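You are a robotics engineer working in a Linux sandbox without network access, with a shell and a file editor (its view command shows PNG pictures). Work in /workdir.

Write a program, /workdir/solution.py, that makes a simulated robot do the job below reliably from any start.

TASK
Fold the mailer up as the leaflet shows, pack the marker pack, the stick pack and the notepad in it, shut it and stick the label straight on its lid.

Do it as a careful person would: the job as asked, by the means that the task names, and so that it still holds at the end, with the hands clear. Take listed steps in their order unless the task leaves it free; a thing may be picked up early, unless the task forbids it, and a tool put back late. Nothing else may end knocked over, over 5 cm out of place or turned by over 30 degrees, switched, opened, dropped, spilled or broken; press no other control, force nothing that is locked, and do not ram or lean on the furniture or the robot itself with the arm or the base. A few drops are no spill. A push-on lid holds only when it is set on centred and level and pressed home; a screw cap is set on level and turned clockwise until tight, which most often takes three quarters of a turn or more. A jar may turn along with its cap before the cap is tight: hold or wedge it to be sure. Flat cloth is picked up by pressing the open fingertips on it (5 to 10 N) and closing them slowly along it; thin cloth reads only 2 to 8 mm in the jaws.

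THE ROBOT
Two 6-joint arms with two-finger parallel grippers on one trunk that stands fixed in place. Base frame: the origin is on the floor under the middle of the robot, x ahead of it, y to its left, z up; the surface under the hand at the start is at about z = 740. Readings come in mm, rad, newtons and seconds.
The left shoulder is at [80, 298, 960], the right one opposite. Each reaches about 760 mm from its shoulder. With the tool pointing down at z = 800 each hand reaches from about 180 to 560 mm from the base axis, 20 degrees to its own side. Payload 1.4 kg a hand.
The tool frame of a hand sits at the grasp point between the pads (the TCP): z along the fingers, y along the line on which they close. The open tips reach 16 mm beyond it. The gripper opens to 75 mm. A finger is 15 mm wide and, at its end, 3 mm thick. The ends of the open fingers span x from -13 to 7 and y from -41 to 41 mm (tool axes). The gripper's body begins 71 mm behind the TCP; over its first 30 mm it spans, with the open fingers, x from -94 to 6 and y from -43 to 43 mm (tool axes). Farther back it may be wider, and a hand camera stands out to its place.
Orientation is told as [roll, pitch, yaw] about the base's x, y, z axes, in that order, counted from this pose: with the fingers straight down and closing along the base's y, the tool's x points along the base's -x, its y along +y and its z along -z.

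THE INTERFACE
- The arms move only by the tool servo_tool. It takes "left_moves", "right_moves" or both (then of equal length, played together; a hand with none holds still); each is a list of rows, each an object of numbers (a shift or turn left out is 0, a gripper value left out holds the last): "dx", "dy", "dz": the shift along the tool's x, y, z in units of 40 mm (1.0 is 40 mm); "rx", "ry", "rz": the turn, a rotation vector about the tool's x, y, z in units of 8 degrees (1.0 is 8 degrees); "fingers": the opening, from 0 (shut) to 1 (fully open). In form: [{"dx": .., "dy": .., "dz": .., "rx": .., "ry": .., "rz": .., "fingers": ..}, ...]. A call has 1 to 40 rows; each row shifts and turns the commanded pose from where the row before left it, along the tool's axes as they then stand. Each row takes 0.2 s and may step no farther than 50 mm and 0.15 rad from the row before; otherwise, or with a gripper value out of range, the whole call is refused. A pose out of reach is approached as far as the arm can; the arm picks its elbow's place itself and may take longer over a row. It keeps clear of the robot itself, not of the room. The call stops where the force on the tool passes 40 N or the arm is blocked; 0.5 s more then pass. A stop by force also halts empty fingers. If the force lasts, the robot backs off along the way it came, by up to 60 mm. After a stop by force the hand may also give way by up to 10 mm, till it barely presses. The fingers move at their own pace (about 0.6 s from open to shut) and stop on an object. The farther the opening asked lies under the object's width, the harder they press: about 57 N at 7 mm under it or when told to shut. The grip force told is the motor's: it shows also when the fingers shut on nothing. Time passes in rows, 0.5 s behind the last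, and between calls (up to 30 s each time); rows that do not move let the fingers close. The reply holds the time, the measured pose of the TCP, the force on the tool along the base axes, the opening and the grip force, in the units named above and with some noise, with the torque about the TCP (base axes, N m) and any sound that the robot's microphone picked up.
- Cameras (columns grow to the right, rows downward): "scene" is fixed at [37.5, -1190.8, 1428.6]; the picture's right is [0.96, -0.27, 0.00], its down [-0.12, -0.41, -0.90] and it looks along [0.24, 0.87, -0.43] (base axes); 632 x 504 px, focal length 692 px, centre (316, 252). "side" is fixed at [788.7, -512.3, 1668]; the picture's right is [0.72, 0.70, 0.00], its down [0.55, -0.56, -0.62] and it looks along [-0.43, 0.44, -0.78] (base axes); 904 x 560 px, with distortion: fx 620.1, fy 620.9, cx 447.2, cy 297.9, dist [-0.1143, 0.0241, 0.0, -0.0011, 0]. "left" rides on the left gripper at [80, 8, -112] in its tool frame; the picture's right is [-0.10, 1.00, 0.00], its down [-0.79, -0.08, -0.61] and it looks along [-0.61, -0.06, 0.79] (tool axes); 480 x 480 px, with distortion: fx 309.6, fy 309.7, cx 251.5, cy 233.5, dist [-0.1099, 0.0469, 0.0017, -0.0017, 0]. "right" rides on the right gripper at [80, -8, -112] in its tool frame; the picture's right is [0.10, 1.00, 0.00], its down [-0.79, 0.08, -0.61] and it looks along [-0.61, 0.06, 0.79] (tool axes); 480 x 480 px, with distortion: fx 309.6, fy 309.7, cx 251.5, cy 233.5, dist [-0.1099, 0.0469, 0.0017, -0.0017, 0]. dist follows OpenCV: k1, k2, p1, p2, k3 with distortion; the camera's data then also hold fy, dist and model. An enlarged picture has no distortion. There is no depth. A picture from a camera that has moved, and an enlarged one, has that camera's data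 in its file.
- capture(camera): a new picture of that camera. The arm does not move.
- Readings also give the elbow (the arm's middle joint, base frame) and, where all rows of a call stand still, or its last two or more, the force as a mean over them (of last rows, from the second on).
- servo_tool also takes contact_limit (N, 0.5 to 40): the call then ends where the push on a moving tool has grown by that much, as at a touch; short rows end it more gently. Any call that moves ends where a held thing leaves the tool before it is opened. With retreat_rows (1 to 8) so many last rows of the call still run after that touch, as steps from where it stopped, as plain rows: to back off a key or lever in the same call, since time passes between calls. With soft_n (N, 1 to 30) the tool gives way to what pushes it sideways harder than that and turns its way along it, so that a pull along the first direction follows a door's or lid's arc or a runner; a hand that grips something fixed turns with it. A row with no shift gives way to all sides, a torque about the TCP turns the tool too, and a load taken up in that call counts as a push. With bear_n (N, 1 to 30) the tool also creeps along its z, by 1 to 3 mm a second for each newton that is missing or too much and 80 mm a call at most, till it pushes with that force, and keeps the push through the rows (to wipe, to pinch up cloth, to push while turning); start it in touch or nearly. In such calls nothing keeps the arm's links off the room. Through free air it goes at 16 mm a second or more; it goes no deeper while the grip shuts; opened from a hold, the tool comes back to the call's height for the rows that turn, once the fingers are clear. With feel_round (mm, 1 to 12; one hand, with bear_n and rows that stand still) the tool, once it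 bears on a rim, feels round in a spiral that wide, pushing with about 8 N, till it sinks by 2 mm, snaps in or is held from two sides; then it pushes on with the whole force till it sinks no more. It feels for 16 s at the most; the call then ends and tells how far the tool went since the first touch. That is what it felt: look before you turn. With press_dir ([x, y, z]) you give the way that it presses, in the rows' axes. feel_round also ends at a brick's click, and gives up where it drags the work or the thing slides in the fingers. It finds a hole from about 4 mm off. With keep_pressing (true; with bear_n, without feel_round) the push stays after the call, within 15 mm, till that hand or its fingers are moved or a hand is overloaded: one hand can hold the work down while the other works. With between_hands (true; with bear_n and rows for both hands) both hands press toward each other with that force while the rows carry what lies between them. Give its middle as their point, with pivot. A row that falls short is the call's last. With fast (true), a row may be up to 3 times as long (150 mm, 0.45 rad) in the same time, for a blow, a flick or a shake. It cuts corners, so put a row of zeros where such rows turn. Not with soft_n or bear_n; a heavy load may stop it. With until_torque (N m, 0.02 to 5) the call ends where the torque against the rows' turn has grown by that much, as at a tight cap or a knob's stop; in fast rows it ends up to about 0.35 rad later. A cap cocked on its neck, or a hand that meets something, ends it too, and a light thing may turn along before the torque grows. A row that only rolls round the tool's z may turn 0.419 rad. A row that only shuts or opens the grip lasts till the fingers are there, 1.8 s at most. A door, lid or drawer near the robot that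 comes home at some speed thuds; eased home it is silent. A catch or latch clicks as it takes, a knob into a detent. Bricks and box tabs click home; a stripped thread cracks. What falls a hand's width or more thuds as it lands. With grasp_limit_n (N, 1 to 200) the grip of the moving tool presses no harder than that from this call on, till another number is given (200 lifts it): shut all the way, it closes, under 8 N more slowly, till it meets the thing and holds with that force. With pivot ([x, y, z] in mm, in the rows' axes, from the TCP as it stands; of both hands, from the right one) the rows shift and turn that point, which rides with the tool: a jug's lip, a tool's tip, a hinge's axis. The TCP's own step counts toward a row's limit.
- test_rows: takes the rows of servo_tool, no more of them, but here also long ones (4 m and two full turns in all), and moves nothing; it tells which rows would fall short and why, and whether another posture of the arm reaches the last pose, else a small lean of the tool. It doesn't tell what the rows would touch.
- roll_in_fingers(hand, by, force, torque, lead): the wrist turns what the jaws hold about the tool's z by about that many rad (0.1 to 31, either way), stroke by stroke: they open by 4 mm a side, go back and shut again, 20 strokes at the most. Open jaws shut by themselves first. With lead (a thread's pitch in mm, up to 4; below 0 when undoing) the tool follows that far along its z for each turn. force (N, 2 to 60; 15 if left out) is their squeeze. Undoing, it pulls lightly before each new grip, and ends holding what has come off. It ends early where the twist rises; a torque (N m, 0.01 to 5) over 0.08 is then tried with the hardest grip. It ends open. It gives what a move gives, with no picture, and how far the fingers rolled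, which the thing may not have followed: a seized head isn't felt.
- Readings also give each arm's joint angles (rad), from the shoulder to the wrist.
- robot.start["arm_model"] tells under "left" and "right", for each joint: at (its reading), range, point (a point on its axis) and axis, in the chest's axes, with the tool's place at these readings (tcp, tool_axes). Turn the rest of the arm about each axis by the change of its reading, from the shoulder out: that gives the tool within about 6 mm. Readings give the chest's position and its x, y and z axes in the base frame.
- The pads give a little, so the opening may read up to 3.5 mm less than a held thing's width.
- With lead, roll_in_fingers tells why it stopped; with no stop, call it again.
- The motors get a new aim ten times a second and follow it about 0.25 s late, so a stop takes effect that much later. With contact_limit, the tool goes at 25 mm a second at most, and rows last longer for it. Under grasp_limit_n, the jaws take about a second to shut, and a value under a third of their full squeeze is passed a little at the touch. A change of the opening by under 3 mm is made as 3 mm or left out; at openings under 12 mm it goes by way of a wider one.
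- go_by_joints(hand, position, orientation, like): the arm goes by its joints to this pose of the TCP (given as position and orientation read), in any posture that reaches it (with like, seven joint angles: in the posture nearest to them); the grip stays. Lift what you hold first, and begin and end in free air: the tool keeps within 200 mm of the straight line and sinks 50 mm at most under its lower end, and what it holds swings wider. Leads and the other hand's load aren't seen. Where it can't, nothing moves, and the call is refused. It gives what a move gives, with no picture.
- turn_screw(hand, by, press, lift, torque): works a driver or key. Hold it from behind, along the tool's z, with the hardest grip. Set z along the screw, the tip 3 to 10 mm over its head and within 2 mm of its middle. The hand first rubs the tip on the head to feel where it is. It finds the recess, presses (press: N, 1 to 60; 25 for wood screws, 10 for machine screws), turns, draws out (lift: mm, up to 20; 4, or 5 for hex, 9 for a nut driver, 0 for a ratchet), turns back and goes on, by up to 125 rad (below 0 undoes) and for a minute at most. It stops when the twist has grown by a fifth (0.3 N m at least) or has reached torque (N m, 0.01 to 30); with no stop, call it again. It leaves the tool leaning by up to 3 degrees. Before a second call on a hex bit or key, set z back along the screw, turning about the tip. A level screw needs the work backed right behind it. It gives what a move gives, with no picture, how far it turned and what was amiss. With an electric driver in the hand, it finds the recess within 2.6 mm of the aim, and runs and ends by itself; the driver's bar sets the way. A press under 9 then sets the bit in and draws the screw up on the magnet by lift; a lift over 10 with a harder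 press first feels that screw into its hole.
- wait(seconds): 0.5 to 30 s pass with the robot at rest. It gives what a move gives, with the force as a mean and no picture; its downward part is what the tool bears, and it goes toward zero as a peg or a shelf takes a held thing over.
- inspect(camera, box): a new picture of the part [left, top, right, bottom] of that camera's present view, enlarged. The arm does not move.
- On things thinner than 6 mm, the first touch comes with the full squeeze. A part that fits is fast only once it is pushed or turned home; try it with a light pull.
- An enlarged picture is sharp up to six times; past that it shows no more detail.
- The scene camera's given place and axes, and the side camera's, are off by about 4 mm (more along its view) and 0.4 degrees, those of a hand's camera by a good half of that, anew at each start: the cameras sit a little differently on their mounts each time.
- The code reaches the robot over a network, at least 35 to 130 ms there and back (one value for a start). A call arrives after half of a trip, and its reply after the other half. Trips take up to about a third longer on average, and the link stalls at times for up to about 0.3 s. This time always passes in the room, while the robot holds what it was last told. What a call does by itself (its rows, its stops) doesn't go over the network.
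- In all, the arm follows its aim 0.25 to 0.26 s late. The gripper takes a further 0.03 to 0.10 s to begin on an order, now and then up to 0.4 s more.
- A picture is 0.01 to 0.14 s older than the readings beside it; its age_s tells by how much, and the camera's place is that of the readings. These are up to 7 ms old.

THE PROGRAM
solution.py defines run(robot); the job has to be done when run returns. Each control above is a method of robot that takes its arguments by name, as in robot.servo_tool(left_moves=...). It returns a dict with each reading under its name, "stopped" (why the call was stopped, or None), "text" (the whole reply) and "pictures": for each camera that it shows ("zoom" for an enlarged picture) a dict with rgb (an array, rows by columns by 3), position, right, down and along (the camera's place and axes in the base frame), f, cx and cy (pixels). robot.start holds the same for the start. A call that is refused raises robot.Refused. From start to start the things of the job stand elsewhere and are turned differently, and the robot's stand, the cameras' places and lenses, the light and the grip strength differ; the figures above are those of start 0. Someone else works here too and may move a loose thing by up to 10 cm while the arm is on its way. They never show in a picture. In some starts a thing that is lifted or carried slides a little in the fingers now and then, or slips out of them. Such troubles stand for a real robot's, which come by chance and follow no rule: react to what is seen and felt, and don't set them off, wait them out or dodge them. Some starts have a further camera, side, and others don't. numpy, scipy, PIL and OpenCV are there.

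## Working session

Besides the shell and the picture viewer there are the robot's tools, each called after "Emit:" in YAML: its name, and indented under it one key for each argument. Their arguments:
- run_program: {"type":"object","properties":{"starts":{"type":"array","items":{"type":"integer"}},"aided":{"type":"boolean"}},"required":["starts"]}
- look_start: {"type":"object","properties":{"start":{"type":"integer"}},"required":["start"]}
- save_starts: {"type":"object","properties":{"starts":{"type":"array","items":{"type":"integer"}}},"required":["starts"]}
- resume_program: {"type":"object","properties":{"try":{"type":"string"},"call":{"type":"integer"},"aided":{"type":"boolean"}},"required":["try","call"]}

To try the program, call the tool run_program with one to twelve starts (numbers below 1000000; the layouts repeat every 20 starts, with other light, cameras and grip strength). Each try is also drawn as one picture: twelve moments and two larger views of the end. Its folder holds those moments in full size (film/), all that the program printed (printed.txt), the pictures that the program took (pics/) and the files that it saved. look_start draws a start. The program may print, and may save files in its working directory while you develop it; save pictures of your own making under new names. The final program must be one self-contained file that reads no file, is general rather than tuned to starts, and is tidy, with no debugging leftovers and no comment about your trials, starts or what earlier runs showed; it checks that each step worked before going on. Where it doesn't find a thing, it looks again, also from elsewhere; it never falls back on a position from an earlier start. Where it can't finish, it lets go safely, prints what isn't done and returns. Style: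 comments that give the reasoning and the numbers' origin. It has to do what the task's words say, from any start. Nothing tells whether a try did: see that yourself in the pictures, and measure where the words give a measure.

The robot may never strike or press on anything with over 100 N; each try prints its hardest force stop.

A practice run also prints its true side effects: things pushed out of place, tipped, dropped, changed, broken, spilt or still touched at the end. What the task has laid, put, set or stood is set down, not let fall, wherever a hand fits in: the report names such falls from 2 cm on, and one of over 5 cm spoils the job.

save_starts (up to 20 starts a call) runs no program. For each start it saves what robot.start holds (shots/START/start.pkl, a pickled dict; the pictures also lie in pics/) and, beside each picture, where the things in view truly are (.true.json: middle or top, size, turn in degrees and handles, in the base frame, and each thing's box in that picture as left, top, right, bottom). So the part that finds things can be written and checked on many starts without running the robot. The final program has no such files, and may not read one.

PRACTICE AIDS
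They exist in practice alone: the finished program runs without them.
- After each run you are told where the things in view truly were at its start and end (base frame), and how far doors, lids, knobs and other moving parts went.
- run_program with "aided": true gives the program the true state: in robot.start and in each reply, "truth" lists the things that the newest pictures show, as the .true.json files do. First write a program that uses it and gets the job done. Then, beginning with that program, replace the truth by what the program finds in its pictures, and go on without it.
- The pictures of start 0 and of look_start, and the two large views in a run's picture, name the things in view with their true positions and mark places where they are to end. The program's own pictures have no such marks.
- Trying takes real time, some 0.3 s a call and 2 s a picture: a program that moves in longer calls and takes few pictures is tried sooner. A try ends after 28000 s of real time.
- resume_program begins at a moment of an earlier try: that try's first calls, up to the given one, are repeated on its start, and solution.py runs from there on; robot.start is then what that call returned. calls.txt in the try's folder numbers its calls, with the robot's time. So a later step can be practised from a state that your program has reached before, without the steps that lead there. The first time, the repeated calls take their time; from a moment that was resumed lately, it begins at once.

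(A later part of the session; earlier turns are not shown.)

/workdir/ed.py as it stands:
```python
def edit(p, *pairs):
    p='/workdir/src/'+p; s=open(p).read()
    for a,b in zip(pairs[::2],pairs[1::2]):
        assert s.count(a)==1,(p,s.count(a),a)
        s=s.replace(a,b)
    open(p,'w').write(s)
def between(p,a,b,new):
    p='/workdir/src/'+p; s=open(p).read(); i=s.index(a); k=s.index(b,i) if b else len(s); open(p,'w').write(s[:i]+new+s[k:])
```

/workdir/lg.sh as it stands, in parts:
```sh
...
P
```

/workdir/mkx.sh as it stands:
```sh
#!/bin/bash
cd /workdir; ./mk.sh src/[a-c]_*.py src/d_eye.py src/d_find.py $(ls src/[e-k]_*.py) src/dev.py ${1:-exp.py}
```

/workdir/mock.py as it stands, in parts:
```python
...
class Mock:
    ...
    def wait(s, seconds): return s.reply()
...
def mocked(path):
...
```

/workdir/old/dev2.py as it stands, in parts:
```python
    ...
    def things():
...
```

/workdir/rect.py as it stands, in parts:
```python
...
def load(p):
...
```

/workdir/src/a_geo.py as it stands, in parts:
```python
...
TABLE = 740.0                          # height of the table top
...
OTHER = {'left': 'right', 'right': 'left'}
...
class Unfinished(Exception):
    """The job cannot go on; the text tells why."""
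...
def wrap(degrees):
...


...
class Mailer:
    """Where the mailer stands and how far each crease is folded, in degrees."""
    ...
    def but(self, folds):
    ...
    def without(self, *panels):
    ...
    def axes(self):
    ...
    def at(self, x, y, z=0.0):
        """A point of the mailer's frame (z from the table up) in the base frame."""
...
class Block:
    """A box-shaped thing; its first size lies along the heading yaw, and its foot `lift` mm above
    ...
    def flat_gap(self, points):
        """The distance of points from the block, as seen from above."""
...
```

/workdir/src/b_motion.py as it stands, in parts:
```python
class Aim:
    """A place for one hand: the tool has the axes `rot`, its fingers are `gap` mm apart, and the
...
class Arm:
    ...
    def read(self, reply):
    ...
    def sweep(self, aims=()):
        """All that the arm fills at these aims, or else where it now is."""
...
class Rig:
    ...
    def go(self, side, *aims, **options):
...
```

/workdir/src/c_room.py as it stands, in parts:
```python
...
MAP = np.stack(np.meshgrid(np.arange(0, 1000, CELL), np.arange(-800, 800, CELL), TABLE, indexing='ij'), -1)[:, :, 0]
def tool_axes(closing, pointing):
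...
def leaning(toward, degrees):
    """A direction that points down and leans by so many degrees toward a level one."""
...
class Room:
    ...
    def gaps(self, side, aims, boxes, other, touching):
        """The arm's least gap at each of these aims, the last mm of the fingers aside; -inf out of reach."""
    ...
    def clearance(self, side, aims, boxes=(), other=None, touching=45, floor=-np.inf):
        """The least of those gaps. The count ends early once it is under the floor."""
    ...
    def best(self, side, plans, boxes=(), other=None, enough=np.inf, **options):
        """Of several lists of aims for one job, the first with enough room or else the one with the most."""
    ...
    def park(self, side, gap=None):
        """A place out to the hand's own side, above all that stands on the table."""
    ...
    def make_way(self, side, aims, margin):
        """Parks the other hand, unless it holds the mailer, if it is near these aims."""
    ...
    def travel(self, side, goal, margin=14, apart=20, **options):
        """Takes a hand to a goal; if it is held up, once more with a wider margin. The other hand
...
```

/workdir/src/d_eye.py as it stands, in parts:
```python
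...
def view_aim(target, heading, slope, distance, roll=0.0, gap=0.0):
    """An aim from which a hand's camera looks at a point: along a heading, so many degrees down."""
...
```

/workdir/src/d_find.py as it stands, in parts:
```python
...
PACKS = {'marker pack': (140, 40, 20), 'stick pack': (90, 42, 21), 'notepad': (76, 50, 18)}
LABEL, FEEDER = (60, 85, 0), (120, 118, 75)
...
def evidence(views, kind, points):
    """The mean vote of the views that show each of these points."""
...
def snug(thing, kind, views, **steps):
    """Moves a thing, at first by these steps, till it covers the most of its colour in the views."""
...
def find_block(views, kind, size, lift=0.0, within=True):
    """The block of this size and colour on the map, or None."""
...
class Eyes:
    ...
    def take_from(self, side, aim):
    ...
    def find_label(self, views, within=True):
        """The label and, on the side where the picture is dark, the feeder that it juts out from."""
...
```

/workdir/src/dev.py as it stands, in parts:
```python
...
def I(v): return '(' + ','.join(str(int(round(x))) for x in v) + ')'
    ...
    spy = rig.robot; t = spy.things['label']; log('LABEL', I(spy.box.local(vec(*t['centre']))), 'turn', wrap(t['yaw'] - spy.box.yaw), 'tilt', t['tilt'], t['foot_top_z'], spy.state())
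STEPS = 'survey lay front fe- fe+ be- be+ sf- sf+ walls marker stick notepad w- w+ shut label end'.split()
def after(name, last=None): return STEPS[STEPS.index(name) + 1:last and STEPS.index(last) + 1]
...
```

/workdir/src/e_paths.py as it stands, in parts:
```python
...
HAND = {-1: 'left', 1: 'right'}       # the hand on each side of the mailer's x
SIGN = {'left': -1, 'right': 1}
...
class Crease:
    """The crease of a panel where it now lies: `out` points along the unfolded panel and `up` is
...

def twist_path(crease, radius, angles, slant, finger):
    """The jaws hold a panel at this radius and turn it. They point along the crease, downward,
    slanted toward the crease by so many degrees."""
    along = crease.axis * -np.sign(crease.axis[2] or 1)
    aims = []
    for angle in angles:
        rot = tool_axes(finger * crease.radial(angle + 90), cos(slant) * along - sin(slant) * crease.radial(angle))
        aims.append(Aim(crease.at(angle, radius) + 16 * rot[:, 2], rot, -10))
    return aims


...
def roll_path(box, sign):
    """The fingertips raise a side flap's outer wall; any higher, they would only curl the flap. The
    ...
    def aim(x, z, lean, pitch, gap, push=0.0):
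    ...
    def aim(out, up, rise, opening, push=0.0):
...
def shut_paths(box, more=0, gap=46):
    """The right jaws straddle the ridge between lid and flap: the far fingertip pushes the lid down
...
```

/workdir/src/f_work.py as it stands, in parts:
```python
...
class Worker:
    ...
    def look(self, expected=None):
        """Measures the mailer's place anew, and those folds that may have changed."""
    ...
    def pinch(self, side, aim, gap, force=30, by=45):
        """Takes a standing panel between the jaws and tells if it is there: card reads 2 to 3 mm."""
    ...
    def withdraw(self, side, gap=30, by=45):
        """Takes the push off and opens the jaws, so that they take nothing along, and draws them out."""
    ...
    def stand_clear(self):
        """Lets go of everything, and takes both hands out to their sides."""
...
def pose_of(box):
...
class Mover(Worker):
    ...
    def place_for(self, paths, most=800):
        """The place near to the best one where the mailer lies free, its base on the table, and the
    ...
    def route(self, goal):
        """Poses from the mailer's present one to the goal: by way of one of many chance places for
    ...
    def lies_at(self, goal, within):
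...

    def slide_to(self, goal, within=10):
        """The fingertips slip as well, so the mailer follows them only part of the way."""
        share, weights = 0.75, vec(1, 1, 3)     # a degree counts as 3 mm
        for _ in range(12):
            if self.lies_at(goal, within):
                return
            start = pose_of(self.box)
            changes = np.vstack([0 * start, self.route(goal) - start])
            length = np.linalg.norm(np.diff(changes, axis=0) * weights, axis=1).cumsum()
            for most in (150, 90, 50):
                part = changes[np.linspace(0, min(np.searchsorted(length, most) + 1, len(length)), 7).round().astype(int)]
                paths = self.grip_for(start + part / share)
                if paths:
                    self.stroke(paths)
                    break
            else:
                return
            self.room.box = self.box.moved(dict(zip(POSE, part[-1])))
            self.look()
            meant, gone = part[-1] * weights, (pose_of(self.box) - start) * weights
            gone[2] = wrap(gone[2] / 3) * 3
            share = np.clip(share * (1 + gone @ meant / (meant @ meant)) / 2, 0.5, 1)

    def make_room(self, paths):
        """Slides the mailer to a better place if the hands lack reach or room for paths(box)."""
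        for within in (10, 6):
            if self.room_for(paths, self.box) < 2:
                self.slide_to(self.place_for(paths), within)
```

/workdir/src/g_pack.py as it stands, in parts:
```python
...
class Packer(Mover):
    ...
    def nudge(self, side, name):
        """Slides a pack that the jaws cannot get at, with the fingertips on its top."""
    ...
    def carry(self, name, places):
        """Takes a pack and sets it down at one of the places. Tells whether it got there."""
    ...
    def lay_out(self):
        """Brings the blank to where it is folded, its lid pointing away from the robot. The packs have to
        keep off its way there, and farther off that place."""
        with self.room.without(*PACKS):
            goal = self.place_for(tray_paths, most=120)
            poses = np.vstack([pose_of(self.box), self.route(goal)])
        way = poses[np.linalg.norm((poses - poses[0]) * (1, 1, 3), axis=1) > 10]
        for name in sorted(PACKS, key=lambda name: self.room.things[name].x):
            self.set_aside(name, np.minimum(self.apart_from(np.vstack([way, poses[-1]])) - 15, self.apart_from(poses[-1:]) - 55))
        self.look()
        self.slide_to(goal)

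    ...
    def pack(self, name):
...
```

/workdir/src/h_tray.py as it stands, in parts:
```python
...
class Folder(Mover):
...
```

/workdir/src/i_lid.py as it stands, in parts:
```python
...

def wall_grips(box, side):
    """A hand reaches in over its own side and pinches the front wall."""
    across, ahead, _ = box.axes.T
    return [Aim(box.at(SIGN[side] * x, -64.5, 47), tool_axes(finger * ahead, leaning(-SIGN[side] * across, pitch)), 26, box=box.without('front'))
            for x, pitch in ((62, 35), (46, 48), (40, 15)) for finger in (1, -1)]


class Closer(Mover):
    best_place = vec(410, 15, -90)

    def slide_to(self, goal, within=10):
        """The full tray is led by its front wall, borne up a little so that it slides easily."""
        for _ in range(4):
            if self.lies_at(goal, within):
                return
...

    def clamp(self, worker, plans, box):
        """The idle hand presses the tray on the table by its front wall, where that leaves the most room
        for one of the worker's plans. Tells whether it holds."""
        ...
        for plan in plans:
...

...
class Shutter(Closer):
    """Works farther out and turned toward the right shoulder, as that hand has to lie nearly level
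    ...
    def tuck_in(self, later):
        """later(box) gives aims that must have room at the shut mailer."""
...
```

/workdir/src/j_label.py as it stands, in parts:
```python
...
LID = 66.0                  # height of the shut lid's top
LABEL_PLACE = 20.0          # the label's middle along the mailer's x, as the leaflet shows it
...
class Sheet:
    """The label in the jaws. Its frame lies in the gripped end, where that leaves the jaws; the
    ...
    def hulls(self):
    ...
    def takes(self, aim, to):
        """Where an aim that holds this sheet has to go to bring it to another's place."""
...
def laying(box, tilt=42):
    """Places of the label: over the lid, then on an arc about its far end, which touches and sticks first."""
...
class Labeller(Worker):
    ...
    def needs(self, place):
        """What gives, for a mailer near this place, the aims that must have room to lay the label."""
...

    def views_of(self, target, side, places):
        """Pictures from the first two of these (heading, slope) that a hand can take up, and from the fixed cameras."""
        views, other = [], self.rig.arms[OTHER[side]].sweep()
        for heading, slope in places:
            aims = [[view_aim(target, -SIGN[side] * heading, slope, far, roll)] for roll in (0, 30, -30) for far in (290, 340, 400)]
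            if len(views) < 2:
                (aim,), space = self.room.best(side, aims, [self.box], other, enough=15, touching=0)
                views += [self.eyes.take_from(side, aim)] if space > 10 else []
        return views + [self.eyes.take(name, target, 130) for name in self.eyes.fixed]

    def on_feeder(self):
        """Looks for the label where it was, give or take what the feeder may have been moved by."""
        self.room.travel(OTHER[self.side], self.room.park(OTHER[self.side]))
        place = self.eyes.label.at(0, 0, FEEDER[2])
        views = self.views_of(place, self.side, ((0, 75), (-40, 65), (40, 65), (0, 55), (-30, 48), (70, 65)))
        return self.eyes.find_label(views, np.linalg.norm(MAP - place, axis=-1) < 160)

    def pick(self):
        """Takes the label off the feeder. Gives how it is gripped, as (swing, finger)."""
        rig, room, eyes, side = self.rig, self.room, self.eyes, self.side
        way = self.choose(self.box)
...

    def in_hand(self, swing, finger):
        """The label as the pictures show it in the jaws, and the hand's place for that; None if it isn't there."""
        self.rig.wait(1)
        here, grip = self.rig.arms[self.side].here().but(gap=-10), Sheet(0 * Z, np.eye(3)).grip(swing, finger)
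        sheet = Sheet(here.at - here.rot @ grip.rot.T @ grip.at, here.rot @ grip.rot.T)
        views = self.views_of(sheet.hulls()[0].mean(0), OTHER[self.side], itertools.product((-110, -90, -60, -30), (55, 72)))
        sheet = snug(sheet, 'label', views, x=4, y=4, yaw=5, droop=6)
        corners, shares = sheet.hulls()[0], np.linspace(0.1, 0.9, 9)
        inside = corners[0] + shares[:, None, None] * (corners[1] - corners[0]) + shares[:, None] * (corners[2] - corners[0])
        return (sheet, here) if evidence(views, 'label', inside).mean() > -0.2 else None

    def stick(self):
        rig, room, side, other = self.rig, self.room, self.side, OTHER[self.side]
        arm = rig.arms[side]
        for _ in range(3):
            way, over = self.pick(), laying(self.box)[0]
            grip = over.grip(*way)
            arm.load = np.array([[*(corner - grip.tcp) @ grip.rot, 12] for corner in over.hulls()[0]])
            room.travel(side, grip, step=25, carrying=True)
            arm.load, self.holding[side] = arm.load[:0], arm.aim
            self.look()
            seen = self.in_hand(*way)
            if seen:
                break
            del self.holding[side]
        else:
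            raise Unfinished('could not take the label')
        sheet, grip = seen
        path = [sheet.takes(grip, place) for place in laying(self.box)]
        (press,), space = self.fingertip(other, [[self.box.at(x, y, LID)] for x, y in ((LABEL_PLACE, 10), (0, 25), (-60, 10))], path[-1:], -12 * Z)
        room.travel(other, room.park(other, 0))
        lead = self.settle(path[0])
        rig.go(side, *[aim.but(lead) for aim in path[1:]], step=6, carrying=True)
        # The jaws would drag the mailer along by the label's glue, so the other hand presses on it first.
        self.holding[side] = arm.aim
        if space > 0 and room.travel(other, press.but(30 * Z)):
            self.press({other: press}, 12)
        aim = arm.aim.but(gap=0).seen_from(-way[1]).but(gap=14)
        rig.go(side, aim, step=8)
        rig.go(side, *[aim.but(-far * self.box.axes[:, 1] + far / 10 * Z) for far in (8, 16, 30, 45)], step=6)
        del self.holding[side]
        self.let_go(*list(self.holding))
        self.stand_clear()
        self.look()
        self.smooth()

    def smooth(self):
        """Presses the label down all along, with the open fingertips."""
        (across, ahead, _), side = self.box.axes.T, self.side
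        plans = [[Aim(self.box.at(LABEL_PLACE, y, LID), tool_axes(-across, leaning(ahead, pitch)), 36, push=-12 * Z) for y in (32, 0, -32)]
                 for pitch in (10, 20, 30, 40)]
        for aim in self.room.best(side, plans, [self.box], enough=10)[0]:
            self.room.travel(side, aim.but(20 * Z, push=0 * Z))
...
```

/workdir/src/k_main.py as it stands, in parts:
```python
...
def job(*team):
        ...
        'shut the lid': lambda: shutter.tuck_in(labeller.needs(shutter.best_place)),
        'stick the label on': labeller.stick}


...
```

```bash
cd /workdir && cat > k7.py <<'E'
exec(open('ed.py').read())
between('j_label.py', "    def views_of(self", "    def pick(self", '''    def views_of(self, target, side, places):
        """Pictures from the first two of these (heading, slope) that a hand can take up."""
        views, other = [], self.rig.arms[OTHER[side]].sweep()
        for heading, slope in places:
            aims = [[view_aim(target, -SIGN[side] * heading, slope, far, roll)] for roll in (0, 30, -30) for far in (290, 340, 400)]
            if len(views) < 2:
                (aim,), space = self.room.best(side, aims, [self.box], other, enough=15, touching=0)
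                views += [self.eyes.take_from(side, aim)] if space > 10 else []
        return views

    def views_from_above(self, target):
        self.room.travel(OTHER[self.side], self.room.park(OTHER[self.side]))
        return self.views_of(target, self.side, ((0, 75), (-40, 65), (40, 65), (0, 55), (-30, 48), (70, 65)))

    def on_feeder(self, within):
        """Looks for the label within so many mm of its last place."""
        place = self.eyes.label.at(0, 0, FEEDER[2])
        return self.eyes.find_label(self.views_from_above(place), np.linalg.norm((MAP - place)[..., :2], axis=-1) < within)

''')
between('j_label.py', "    def in_hand(self", "        path = [sheet.takes(grip, place)", '''    def in_hand(self, swing, finger):
        """Gives the label in the jaws, the hand's place for that, and whether the other hand's pictures
        show it. Where they do not, it is taken to lie as it was gripped."""
        self.rig.wait(1)
        here, grip = self.rig.arms[self.side].here().but(gap=-10), Sheet(0 * Z, np.eye(3)).grip(swing, finger)
        gripped = Sheet(here.at - here.rot @ grip.rot.T @ grip.at, here.rot @ grip.rot.T)
        views = self.views_of(gripped.hulls()[0].mean(0), OTHER[self.side], itertools.product((-110, -90, -130, -60, -30), (55, 72, 40)))
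        sheet = snug(gripped, 'label', views, x=4, y=4, yaw=5, droop=6)
        corners, shares = sheet.hulls()[0], np.linspace(0.1, 0.9, 9)
        inside = corners[0] + shares[:, None, None] * (corners[1] - corners[0]) + shares[:, None] * (corners[2] - corners[0])
        seen = bool(views) and evidence(views, 'label', inside).mean() > -0.2 and np.linalg.norm(sheet.origin - gripped.origin) < 20
        return sheet if seen else gripped, here, seen

    def fetch(self):
        """Brings the label over the lid. Gives how it is gripped, where it is, and the hand's place for that."""
        arm, side = self.rig.arms[self.side], self.side
        if not self.on_feeder(160):
            raise Unfinished('the label is out of sight')
        for _ in range(3):
            way, gone = self.pick(), False
            for _ in range(2):
                over = laying(self.box)[0]
                grip = over.grip(*way)
                arm.load = np.array([[*(corner - grip.tcp) @ grip.rot, 12] for corner in over.hulls()[0]])
                self.room.travel(side, grip, step=25, carrying=True)
                self.holding[side] = arm.aim
                self.look()
                sheet, grip, seen = self.in_hand(*way)
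                if seen or gone:
                    arm.load = arm.load[:0]
                    return way, sheet, grip
                del self.holding[side]
                gone = not self.on_feeder(25)
                if not gone:
                    break
            arm.load = arm.load[:0]
        raise Unfinished('could not take the label')

    def stick(self):
        rig, room, side, other = self.rig, self.room, self.side, OTHER[self.side]
        arm, (way, sheet, grip) = rig.arms[side], self.fetch()
''')
edit('j_label.py', """        self.stand_clear()
        self.look()
        self.smooth()
""", """        self.stand_clear()
""", '''        """Presses the label down all along, with the open fingertips."""
        (across, ahead, _), side = self.box.axes.T, self.side
        plans = [[Aim(self.box.at(LABEL_PLACE, y, LID), tool_axes(-across, leaning(ahead, pitch)), 36, push=-12 * Z) for y in (32, 0, -32)]
''', '''        """Presses the label down all along, with the open fingertips."""
        label, side = self.on_lid(), self.side
        across, ahead, _ = label.axes.T
        plans = [[Aim(label.at(0, y, LID), tool_axes(-across, leaning(ahead, pitch)), 36, push=-12 * Z) for y in (32, 0, -32)]
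''', '''    def smooth(self):''', '''    def on_lid(self):
        self.look()
        box = self.box
        views = self.views_from_above(box.at(0, 0, LID))
        label = find_block(views, 'label', LABEL, LID, Block(box.x, box.y, box.yaw, (207, 129, LID)).flat_gap(MAP) == 0)
        if not label:
            raise Unfinished('the label is not on the lid')
        return Block(label.x, label.y, box.yaw + wrap(2 * (label.yaw - box.yaw)) / 2, LABEL, LID)

    def check(self):
        """Looks the finished mailer over."""
        label = self.on_lid()
        off, askew = np.linalg.norm(label.at(0, 0) - self.box.at(LABEL_PLACE, 0)), abs(label.yaw - self.box.yaw)
        print(f'The label is {off:.0f} mm from its place and {askew:.0f} degrees askew.')
        self.look({'lid': 90})
        if self.box.folds['lid'] < 84:
            raise Unfinished('the lid has come open')

    def smooth(self):''')
edit('k_main.py', "        'stick the label on': labeller.stick}", """        'lay the label on the lid': labeller.stick,
        'press the label down': labeller.smooth,
        'check the mailer': labeller.check}""")
edit('dev.py', "shut label end'", "shut label smooth check end'")
E
python3 k7.py; cat > k5.py <<'E'
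exec(open('mock.py').read())
def T(name,f):
    t0=time.time(); n=rig.robot.n
    try: f()
    except Unfinished as e: print('  UNF',e)
    print(name,rig.robot.n-n,'calls',round(time.time()-t0),'s',I(pose_of(room.box)))
which=sys.argv[1]
if which=='pack':
  for r in ('096_start23','096_start34','096_start36'):
    rig,room,eyes,m=mocked(r+'/cp_walls'); P=Packer(rig,room,eyes); print(r,{k[:4]:I((t.x,t.y,t.yaw)) for k,t in room.things.items()})
    P.nudge=lambda *a: (Packer.nudge(P,*a), print('nudged',a[1],I(room.things[a[1]].at(0,0))))
    P.carry=lambda n,p: (setattr(m,'width',PACKS[n][1]), print('carry',n), Packer.carry(P,n,p))[2]
    m.floor=lambda at: TABLE+20*any(t.flat_gap(at)<1 for k,t in room.things.items() if k in PACKS)
    for name in PACKS: T(name,lambda:P.pack(name))
if which=='tray':
    rig,room,eyes,m=mocked('096_start24/cp_survey'); P=Packer(rig,room,eyes); F=Folder(rig,room,eyes)
    P.carry=lambda n,p: (setattr(m,'width',PACKS[n][1]), print('carry',n), Packer.carry(P,n,p), setattr(m,'width',3))[2]
    T('lay',P.lay_out); T('front',F.front_wall)
    for f in (F.front_ear,F.back_ear,F.side_flap):
        for s in (-1,1): T(f.__name__+str(s),lambda:f(s))
    F.roll=lambda s: (print('roll',s,I(pose_of(room.box)),room.clearance(HAND[s],roll_path(room.box,s)[:5])),room.tabs.update({s:2})); T('walls',F.walls)
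if which=='shut':
  for r in ('096_start21','096_start34'):
    rig,room,eyes,m=mocked(r+'/cp_w+'); S=Shutter(rig,room,eyes); L=Labeller(rig,room,eyes)
    T('shut',lambda:S.tuck_in(L.needs(S.best_place)))
    for lid in (2,25):
      for more in (0,6,12): print(lid,more,[[int(max(-99,g)) for g in room.gaps('right',p,[],None,45)] for p in shut_paths(room.box.but({'lid':lid}),more)][0])
E
export OMP_NUM_THREADS=1 OPENBLAS_NUM_THREADS=1; (python3 k5.py pack > /tmp/a 2>&1; python3 k5.py shut >> /tmp/a 2>&1) & python3 k5.py tray > /tmp/b 2>&1; wait; cut -c1-200 /tmp/a /tmp/b
```

```text
096_start23 {'feed': '(430,-457,308)', 'mark': '(706,338,64)', 'note': '(387,394,120)', 'stic': '(491,350,-4)'}
carry marker pack
  .#613 touch left 18.2
nudged marker pack (656,336,740)
  .#625 touch left -2.7
  .#643 touch left None
marker pack 43 calls 3 s (423,5,-89)
carry stick pack
  .#654 touch left -2.0
  .#672 touch left None
stick pack 29 calls 1 s (423,5,-89)
carry notepad
  .#682 touch left -2.3
  .#699 touch left None
notepad 27 calls 1 s (423,5,-89)
096_start34 {'feed': '(663,-255,239)', 'mark': '(706,332,126)', 'stic': '(581,343,16)', 'note': '(395,386,81)'}
carry stick pack
  .#494 touch left -2.8
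  .#511 touch left -2.2
carry marker pack
  .#523 touch left 17.2
nudged marker pack (656,332,740)
  .#535 touch left 17.7
nudged marker pack (606,332,740)
  .#546 touch left -2.2
  .#564 touch left None
marker pack 82 calls 7 s (414,30,-93)
carry stick pack
  .#576 touch left -2.0
  .#593 touch left None
stick pack 29 calls 1 s (414,30,-93)
carry notepad
  .#604 touch left -3.0
  .#621 touch left None
notepad 28 calls 1 s (414,30,-93)
096_start36 {'feed': '(449,-364,278)', 'mark': '(629,433,83)', 'stic': '(385,414,2)', 'note': '(510,410,150)'}
carry notepad
  .#650 touch left -2.5
  .#665 touch left -2.4
carry marker pack
  .#676 touch left 18.3
nudged marker pack (556,400,740)
  .#687 touch left -2.0
  .#704 touch left None
marker pack 65 calls 10 s (405,72,-90)
carry stick pack
  .#715 touch left -1.7
  .#732 touch left None
stick pack 28 calls 1 s (405,72,-90)
carry notepad
  .#742 touch left -2.4
  .#759 touch left None
notepad 27 calls 1 s (405,72,-90)
shut 47 calls 3 s (430,20,-76)
2 0 [213, 199, 183, 182, 166, 135, 104, 84, 78, 96, 95, 87]
2 6 [213, 199, 183, 182, 166, 130, 99, 78, 72, 96, 95, 87]
2 12 [213, 199, 183, 182, 166, 126, 95, 73, 67, 96, 95, 87]
25 0 [218, 195, 184, 146, 146, 135, 104, 84, 78, 96, 95, 87]
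25 6 [213, 191, 179, 144, 144, 130, 99, 78, 72, 96, 95, 87]
25 12 [209, 186, 174, 141, 141, 126, 95, 73, 67, 96, 95, 87]
shut 45 calls 3 s (430,20,-76)
2 0 [205, 179, 164, 159, 162, 135, 104, 84, 78, 96, 95, 87]
2 6 [205, 179, 164, 159, 162, 130, 99, 78, 72, 96, 95, 87]
2 12 [205, 179, 164, 159, 162, 126, 95, 71, 67, 96, 95, 87]
25 0 [218, 195, 181, 146, 146, 135, 104, 84, 78, 96, 95, 87]
25 6 [213, 191, 179, 144, 144, 130, 99, 78, 72, 96, 95, 87]
25 12 [209, 186, 174, 141, 141, 126, 95, 71, 67, 96, 95, 87]
carry notepad
  .#120 touch left -2.6
  .#136 touch left -2.0
lay 46 calls 10 s (350,135,-97)
  .#188 touch left -6.5
  .#198 touch left -5.2
  .#208 touch left -6.0
  .#218 touch left -5.9
front 72 calls 5 s (400,135,-111)
front_ear-1 15 calls 2 s (400,135,-111)
front_ear1 24 calls 6 s (370,120,-90)
  .#280 touch left -7.6
  .#290 touch left -7.6
  .#300 touch left -7.8
back_ear-1 40 calls 3 s (370,120,-90)
  .#328 touch right -7.5
  .#338 touch right -7.7
  .#347 touch right -6.1
back_ear1 47 calls 5 s (350,135,-97)
  .#367 touch left -7.4
  .#377 touch left -7.3
  .#387 touch left -7.2
  .#399 touch left None
side_flap-1 48 calls 2 s (350,135,-97)
  .#433 touch right -6.4
  .#443 touch right -6.6
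  .#453 touch right -7.1
  .#465 touch right None
side_flap1 66 calls 6 s (430,150,-125)
  UNF the mailer has slid to where its sides cannot be rolled
walls 32 calls 23 s (430,150,-125)
```

```bash
cd /workdir && grep -o -E '#[0-9]+ [a-z_0-9]+ .*front=[0-9]+' runs/096_start24/log.txt | sed -E 's/ [lr]\(.*(front=[0-9]+)/ \1/; s/ \[.*(front=[0-9]+)/ \1/' | sed -n 6,40p | tr '\n' ';'; echo; for s in 20 21 23 25 26 31 32 33 34 36; do echo -n "$s: "; awk '/== sf\+/{exit} {print}' runs/096_start$s/log.txt | grep -o -E ' front=[0-9]+' | tail -1 | tr '\n' ' '; done; V=1 T=30 W=150 ./lg.sh 96 24 '#419 ' '== fe\+' | sed -E 's/ +/ /g' | head -14
```

```text
#240 look4 front=0;#251 peel front=1;#252 peel front=0;#259 look3 front=0;#268 look4 front=0;#279 peel front=1;#287 look3 front=1;#296 look4 front=1;#306 look4 front=1;#316 peel front=0;#318 peel front=27;#320 peel front=11;#325 look3 front=11;#327 attempt front=124;#328 attempt front=134;#329 attempt front=139;#330 attempt front=146;#332 attempt front=89;#341 look4 front=89;#349 pinch front=88;#364 look4 front=88;#370 stroke front=77;#423 pinch front=73;#425 attempt front=76;#427 attempt front=77;#439 look4 front=77;#611 look4 front=77;#666 look4 front=77;
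20:  front=87 21:  front=88 23:  front=89 25:  front=80 26:  front=92 31:  front=90 32:  front=90 33:  front=88 34:  front=88 36:  front=88  .#419 press l(-60,27,2) e(0,-3,-1) F(-1,2,17) o0 > 
 .#420 press l(-61,27,1) e(-1,-3,-1) F(-1,-3,19) o0 > 
 #421 travel r(139,-94,69) e(2,1,0) F(3,-1,0) o70 IK3 > 
 .#422 pinch r(142,-84,25) e(5,1,0) F(0,-1,2) o70 > 
 .#423 pinch r(143,-67,27) e(5,18,2) F(1,1,5) o2 > at=(373,118,-89,0) front=73 frontE+=17
 .#425 attempt r(58,-54,30) e(-5,4,-1) F(-7,2,0) o2 > at=(374,117,-88,0) front=76 frontE+=158
 .#427 attempt r(100,-25,36) e(-1,6,-1) F(-2,5,-1) o2 > at=(375,117,-88,0) front=77 frontE+=90
 .#428 withdraw r(99,-29,36) e(-2,2,-1) F(-2,4,-2) o30 > frontE+=89
 .#429 withdraw r(102,-42,79) e(1,-1,-2) F(0,0,-2) o30 > 
 .#430 let_go l(-58,27,34) e(2,-3,1) F(1,3,-2) o0 > 
 .#431 travel r(446,-101,194) e(2,-3,4) F(0,-2,-1) o30 > 
 .#432 travel l(-9,-139,195) e(-2,-2,-1) F(2,1,1) o0 > 
 .#435 travel r(138,-94,198) e(-2,2,2) F(2,-3,-1) o30 > 
 #439 look4 [375,117,-88] e(1,-1)+0.0 sh0.93 frontE+=89+1 front=77+0
```

```bash
cd /workdir && cat > k7.py <<'E'
exec(open('ed.py').read())
between('i_lid.py', "def wall_grips(box, side):", "class Closer(Mover):", "")
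between('i_lid.py', "    def slide_to(self, goal, within=10):", "    def clamp(self", "")
edit('e_paths.py', "def twist_path(crease", '''def wall_grips(box, side):
    """A hand reaches in over its own side and pinches the front wall."""
    across, ahead, _ = box.axes.T
    return [Aim(Crease(box, 'front', SIGN[side] * x).at(box.folds['front'], 45), tool_axes(finger * ahead, leaning(-SIGN[side] * across, pitch)),
                26, box=box.without('front')) for x, pitch in ((62, 35), (46, 48), (40, 15)) for finger in (1, -1)]


def twist_path(crease''')
edit('f_work.py', "    def slide_to(self, goal, within=10):", "    def drag_to(self, goal, within=10):",
'''    def make_room(self, paths):''', '''    def lead_to(self, goal, within):
        """Once the front wall stands, one hand leads the mailer by it, borne up a little so that it slides easily.
        It goes as much of the way as it has room for, and then takes a new grip."""
        for _ in range(6):
            if self.lies_at(goal, within):
                return
            boxes = [Mailer(*pose, self.box.folds) for pose in np.vstack([pose_of(self.box), self.route(goal)])[::4]]
            for count in (10, 7, 4, 2):
                ways = {side: self.room.best(side, list(zip(*[wall_grips(box, side) for box in boxes[:count]])), enough=8) for side in OTHER}
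                side = max(ways, key=lambda side: ways[side][1])
                if ways[side][1] > 0:
                    break
            path = [aim.but(gap=-10) for aim in ways[side][0]]
            if self.pinch(side, path[0], 26, 40):
                self.room.make_way(side, path, 60)
                self.rig.go(side, *[aim.but(3 * Z) for aim in path], path[-1], step=12, degrees=3)
                self.room.box = boxes[count - 1]
            self.withdraw(side, 26)
            self.look()

    def make_room(self, paths):''', "                self.slide_to(self.place_for(paths), within)", "                (self.lead_to if self.box.folds['front'] > 70 else self.drag_to)(self.place_for(paths), within)")
edit('g_pack.py', "self.slide_to(goal)", "self.drag_to(goal)")
E
python3 k7.py; export OMP_NUM_THREADS=1 OPENBLAS_NUM_THREADS=1; python3 k5.py tray 2>&1 | grep -v touch | cut -c1-200
```

```text
carry notepad
lay 46 calls 10 s (350,135,-97)
front 72 calls 5 s (400,135,-111)
front_ear-1 15 calls 2 s (400,135,-111)
front_ear1 22 calls 5 s (370,120,-90)
back_ear-1 40 calls 4 s (370,120,-90)
back_ear1 46 calls 6 s (350,135,-97)
side_flap-1 48 calls 2 s (350,135,-97)
side_flap1 56 calls 5 s (430,150,-125)
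roll -1 (370,90,-90) 23.685451762924124
roll 1 (390,195,-76) 18.882821963633504
walls 45 calls 7 s (390,195,-76)
```

```bash
cd /workdir && printf 'def run(robot):\n    drive(robot, STEPS)\n' > exp.py && ./mkx.sh && python3 -m pyflakes solution.py 2>/dev/null | head
```

```text
built
```

Emit:
run_program:
  starts: [21,23,24,26,32,34,36,37,22,29,30,38]
  aided: true

```text
start 21: the program ran to its end; ended at 1782 s after 1018 calls; force stops 0; side effects: none; picture: runs/101_start21/film.png
truly, at the start (base frame, mm): mailer middle [437.0, -112.0, 741.0], turned 2.0 degrees; marker pack middle [487.0, 335.0, 750.0], turned 25.0 degrees; mailer inside top [437.0, -108.0, 743.0], turned 2.0 degrees; stick pack middle [247.0, 209.0, 750.0], turned 148.0 degrees; notepad middle [266.0, 430.0, 749.0], turned -51.0 degrees; label middle [256.0, -389.0, 815.0], turned -79.0 degrees; mailer left outer wall middle [301.0, -117.0, 741.0], turned to 0.0 degrees (shut 90.0, open 0.0); mailer left back ear middle [305.0, -21.0, 741.0], turned to 0.0 degrees (shut 90.0, open 0.0); mailer left wall top middle [265.0, -118.0, 741.0], turned to 0.0 degrees (shut 90.0, open 0.0); mailer tuck flap middle [427.0, 171.0, 741.0], turned to -0.0 degrees (shut 90.0, open 0.0); mailer left inner wall middle [230.0, -119.0, 741.0], turned to 0.0 degrees (shut 90.0, open 0.0); mailer back wall middle [434.0, -15.0, 741.0], turned to -0.0 degrees (shut 90.0, open 0.0); mailer left front ear middle [312.0, -211.0, 741.0], turned to -0.0 degrees (shut 90.0, open 0.0); mailer left lid wing middle [314.0, 77.0, 741.0], turned to 0.0 degrees (shut 90.0, open 0.0); mailer lid middle [430.0, 80.0, 741.0], turned to 0.0 degrees (shut 90.0, open 0.0); mailer front wall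 middle [441.0, -208.0, 741.0], turned to 0.0 degrees (shut 90.0, open 0.0)
truly, at the end (base frame, mm): mailer middle [441.0, 18.0, 741.0], turned -77.0 degrees; marker pack middle [473.0, 31.0, 753.0], turned -77.0 degrees; mailer inside top [445.0, 19.0, 743.0], turned -77.0 degrees; stick pack middle [422.0, 14.0, 753.0], turned 103.0 degrees; notepad middle [438.0, 28.0, 773.0], turned 103.0 degrees; label middle [445.0, -4.0, 806.0], turned -75.0 degrees; label feeder middle [296.0, -382.0, 777.0], turned -79.0 degrees; mailer left wall top middle [419.0, 116.0, 807.0], turned to 86.7 degrees (shut 90.0, open 0.0); mailer left front ear middle [384.0, 108.0, 773.0], turned to 89.6 degrees (shut 90.0, open 0.0); mailer left outer wall middle [418.0, 119.0, 774.0], turned to 89.6 degrees (shut 90.0, open 0.0); mailer left inner wall middle [420.0, 112.0, 775.0], turned to 92.7 degrees (shut 90.0, open 0.0); mailer left lid wing middle [421.0, 106.0, 780.0], turned to 94.9 degrees (shut 90.0, open 0.0); mailer left back ear middle [453.0, 123.0, 772.0], turned to 89.6 degrees (shut 90.0, open 0.0); mailer right front ear middle [428.0, -88.0, 773.0], turned to 89.6 degrees (shut 90.0, open 0.0); mailer right wall top middle [463.0, -80.0, 807.0], turned to 88.2 degrees (shut 90.0, open 0.0); mailer right outer wall middle [463.0, -83.0, 774.0], turned to 89.6 degrees (shut 90.0, open 0.0)
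truly, parts that move: mailer left outer wall turns from 90 (shut) to 0 (open) degrees: 0 at the start, 0 to 90.5 on the way, 89.6 at the end; mailer left back ear turns from 90 (shut) to 0 (open) degrees: 0 at the start, 0 to 160 on the way, 89.6 at the end; mailer left wall top turns from 90 (shut) to 0 (open) degrees: 0 at the start, -0.2 to 87.9 on the way, 86.7 at the end; mailer tuck flap turns from 90 (shut) to 0 (open) degrees: -0 at the start, -0.1 to 117.2 on the way, 88.6 at the end; mailer left inner wall turns from 90 (shut) to 0 (open) degrees: 0 at the start, 0 to 130.6 on the way, 92.7 at the end; mailer back wall turns from 90 (shut) to 0 (open) degrees: -0 at the start, -0 to 91.2 on the way, 91.1 at the end; mailer left front ear turns from 90 (shut) to 0 (open) degrees: -0 at the start, -55.1 to 156.8 on the way, 89.6 at the end; mailer left lid wing turns from 90 (shut) to 0 (open) degrees: 0 at the start, 0 to 161.1 on the way, 94.9 at the end

start 23: the program ran to its end; ended at 1679 s after 988 calls; force stops 2, the hardest at 40 N; side effects: none; picture: runs/101_start23/film.png
truly, at the start (base frame, mm): mailer middle [466.0, -85.0, 741.0], turned -114.0 degrees; marker pack middle [701.0, 332.0, 750.0], turned 63.0 degrees; mailer inside top [469.0, -87.0, 743.0], turned -114.0 degrees; stick pack middle [558.0, 290.0, 750.0], turned 19.0 degrees; notepad middle [425.0, 200.0, 749.0], turned 117.0 degrees; label middle [405.0, -471.0, 815.0], turned -52.0 degrees; label feeder middle [437.0, -447.0, 777.0], turned -52.0 degrees; mailer right inner wall middle [382.0, -275.0, 741.0], turned to 0.0 degrees (shut 90.0, open 0.0); mailer right wall top middle [396.0, -242.0, 741.0], turned to 0.0 degrees (shut 90.0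, open 0.0); mailer right outer wall middle [411.0, -210.0, 741.0], turned to 0.0 degrees (shut 90.0, open 0.0); mailer right front ear middle [327.0, -165.0, 741.0], turned to -0.0 degrees (shut 90.0, open 0.0); mailer right back ear middle [501.0, -241.0, 741.0], turned to 0.0 degrees (shut 90.0, open 0.0); mailer right lid wing middle [595.0, -269.0, 741.0], turned to 0.0 degrees (shut 90.0, open 0.0)
truly, at the end (base frame, mm): mailer middle [467.0, 9.0, 741.0], turned -76.0 degrees; marker pack middle [504.0, 28.0, 753.0], turned -75.0 degrees; mailer inside top [470.0, 10.0, 743.0], turned -76.0 degrees; stick pack middle [456.0, 13.0, 753.0], turned -75.0 degrees; notepad middle [470.0, 6.0, 773.0], turned -76.0 degrees; label middle [476.0, -15.0, 806.0], turned -74.0 degrees; label feeder middle [437.0, -446.0, 777.0], turned -52.0 degrees; mailer left wall top middle [442.0, 107.0, 807.0], turned to 87.8 degrees (shut 90.0, open 0.0); mailer left front ear middle [408.0, 98.0, 773.0], turned to 89.6 degrees (shut 90.0, open 0.0); mailer left outer wall middle [441.0, 110.0, 774.0], turned to 89.6 degrees (shut 90.0, open 0.0); mailer left inner wall middle [443.0, 103.0, 775.0], turned to 91.6 degrees (shut 90.0, open 0.0); mailer left lid wing middle [445.0, 96.0, 780.0], turned to 96.1 degrees (shut 90.0, open 0.0); mailer left back ear middle [476.0, 115.0, 772.0], turned to 89.6 degrees (shut 90.0, open 0.0); mailer right front ear middle [457.0, -96.0, 773.0], turned to 89.6 degrees (shut 90.0, open 0.0); mailer right wall top middle [491.0, -88.0, 806.0], turned to 92.8 degrees (shut 90.0, open 0.0); mailer right outer wall middle [492.0, -91.0, 774.0], turned to 89.6 degrees (shut 90.0, open 0.0)
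truly, parts that move: mailer right inner wall turns from 90 (shut) to 0 (open) degrees: 0 at the start, 0 to 130.1 on the way, 86.5 at the end; mailer right wall top turns from 90 (shut) to 0 (open) degrees: 0 at the start, 0 to 93.9 on the way, 92.8 at the end; mailer right outer wall turns from 90 (shut) to 0 (open) degrees: 0 at the start, 0 to 90.6 on the way, 89.6 at the end; mailer right front ear turns from 90 (shut) to 0 (open) degrees: -0 at the start, -52.5 to 156.7 on the way, 89.6 at the end; mailer right back ear turns from 90 (shut) to 0 (open) degrees: 0 at the start, 0 to 159.3 on the way, 89.6 at the end; mailer right lid wing turns from 90 (shut) to 0 (open) degrees: 0 at the start, -0.6 to 159.6 on the way, 94.7 at the end; mailer left front ear turns from 90 (shut) to 0 (open) degrees: -0 at the start, -52.5 to 155.3 on the way, 89.6 at the end; mailer front wall turns from 90 (shut) to 0 (open) degrees: 0 at the start, -0.1 to 153.2 on the way, 89.4 at the end

start 24: the program ran to its end; ended at 318 s after 185 calls; force stops 0; side effects: notepad was let fall 3 cm into its place; picture: runs/101_start24/film.png
truly, at the start (base frame, mm): mailer middle [413.0, 218.0, 741.0], turned -141.0 degrees; marker pack middle [323.0, 533.0, 750.0], turned -141.0 degrees; mailer inside top [415.0, 215.0, 743.0], turned -141.0 degrees; stick pack middle [453.0, 467.0, 750.0], turned -58.0 degrees; notepad middle [234.0, 398.0, 749.0], turned -104.0 degrees; label middle [385.0, -205.0, 815.0], turned -102.0 degrees; mailer right inner wall middle [252.0, 87.0, 741.0], turned to 0.0 degrees (shut 90.0, open 0.0); mailer right wall top middle [280.0, 109.0, 741.0], turned to 0.0 degrees (shut 90.0, open 0.0); mailer right outer wall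 middle [307.0, 132.0, 741.0], turned to 0.0 degrees (shut 90.0, open 0.0); mailer right back ear middle [373.0, 63.0, 741.0], turned to 0.0 degrees (shut 90.0, open 0.0); mailer right front ear middle [253.0, 210.0, 741.0], turned to -0.0 degrees (shut 90.0, open 0.0); mailer right lid wing middle [445.0, -5.0, 741.0], turned to 0.0 degrees (shut 90.0, open 0.0); mailer back wall middle [474.0, 143.0, 741.0], turned to -0.0 degrees (shut 90.0, open 0.0); mailer front wall middle [352.0, 292.0, 741.0], turned to 0.0 degrees (shut 90.0, open 0.0); mailer lid middle [534.0, 70.0, 741.0], turned to 0.0 degrees (shut 90.0, open 0.0); label feeder middle [425.0, -214.0, 777.0], turned -102.0 degrees
truly, at the end (base frame, mm): mailer middle [413.0, 218.0, 741.0], turned -141.0 degrees; marker pack middle [323.0, 533.0, 750.0], turned -141.0 degrees; mailer inside top [415.0, 215.0, 743.0], turned -141.0 degrees; stick pack middle [453.0, 467.0, 750.0], turned -58.0 degrees; notepad middle [231.0, 417.0, 749.0], turned -58.0 degrees; label middle [385.0, -205.0, 815.0], turned -102.0 degrees; mailer front wall middle [352.0, 292.0, 741.0], turned to 0.0 degrees (shut 90.0, open 0.0); mailer right front ear middle [253.0, 210.0, 741.0], turned to -0.0 degrees (shut 90.0, open 0.0); label feeder middle [425.0, -214.0, 777.0], turned -102.0 degrees; mailer left front ear middle [452.0, 373.0, 741.0], turned to -0.0 degrees (shut 90.0, open 0.0); mailer right outer wall middle [307.0, 132.0, 741.0], turned to 0.0 degrees (shut 90.0, open 0.0); mailer right wall top middle [280.0, 109.0, 741.0], turned to 0.0 degrees (shut 90.0, open 0.0); mailer left outer wall middle [518.0, 304.0, 741.0], turned to 0.0 degrees (shut 90.0, open 0.0); mailer right inner wall middle [252.0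, 87.0, 741.0], turned to 0.0 degrees (shut 90.0, open 0.0); mailer left wall top middle [546.0, 327.0, 741.0], turned to 0.0 degrees (shut 90.0, open 0.0); mailer back wall middle [474.0, 143.0, 741.0], turned to -0.0 degrees (shut 90.0, open 0.0)
truly, parts that move: mailer right inner wall turns from 90 (shut) to 0 (open) degrees: 0 at the start, 0 to 0 on the way, 0 at the end; mailer right wall top turns from 90 (shut) to 0 (open) degrees: 0 at the start, 0 to 0 on the way, 0 at the end; mailer right outer wall turns from 90 (shut) to 0 (open) degrees: 0 at the start, 0 to 0 on the way, 0 at the end; mailer right back ear turns from 90 (shut) to 0 (open) degrees: 0 at the start, 0 to 0 on the way, 0 at the end; mailer right front ear turns from 90 (shut) to 0 (open) degrees: -0 at the start, -0 to -0 on the way, -0 at the end; mailer right lid wing turns from 90 (shut) to 0 (open) degrees: 0 at the start, 0 to 0 on the way, 0 at the end; mailer back wall turns from 90 (shut) to 0 (open) degrees: -0 at the start, -0 to -0 on the way, -0 at the end; mailer front wall turns from 90 (shut) to 0 (open) degrees: 0 at the start, 0 to 0 on the way, 0 at the end

start 26: the program ran to its end; ended at 1648 s after 959 calls; force stops 0; side effects: none; picture: runs/101_start26/film.png
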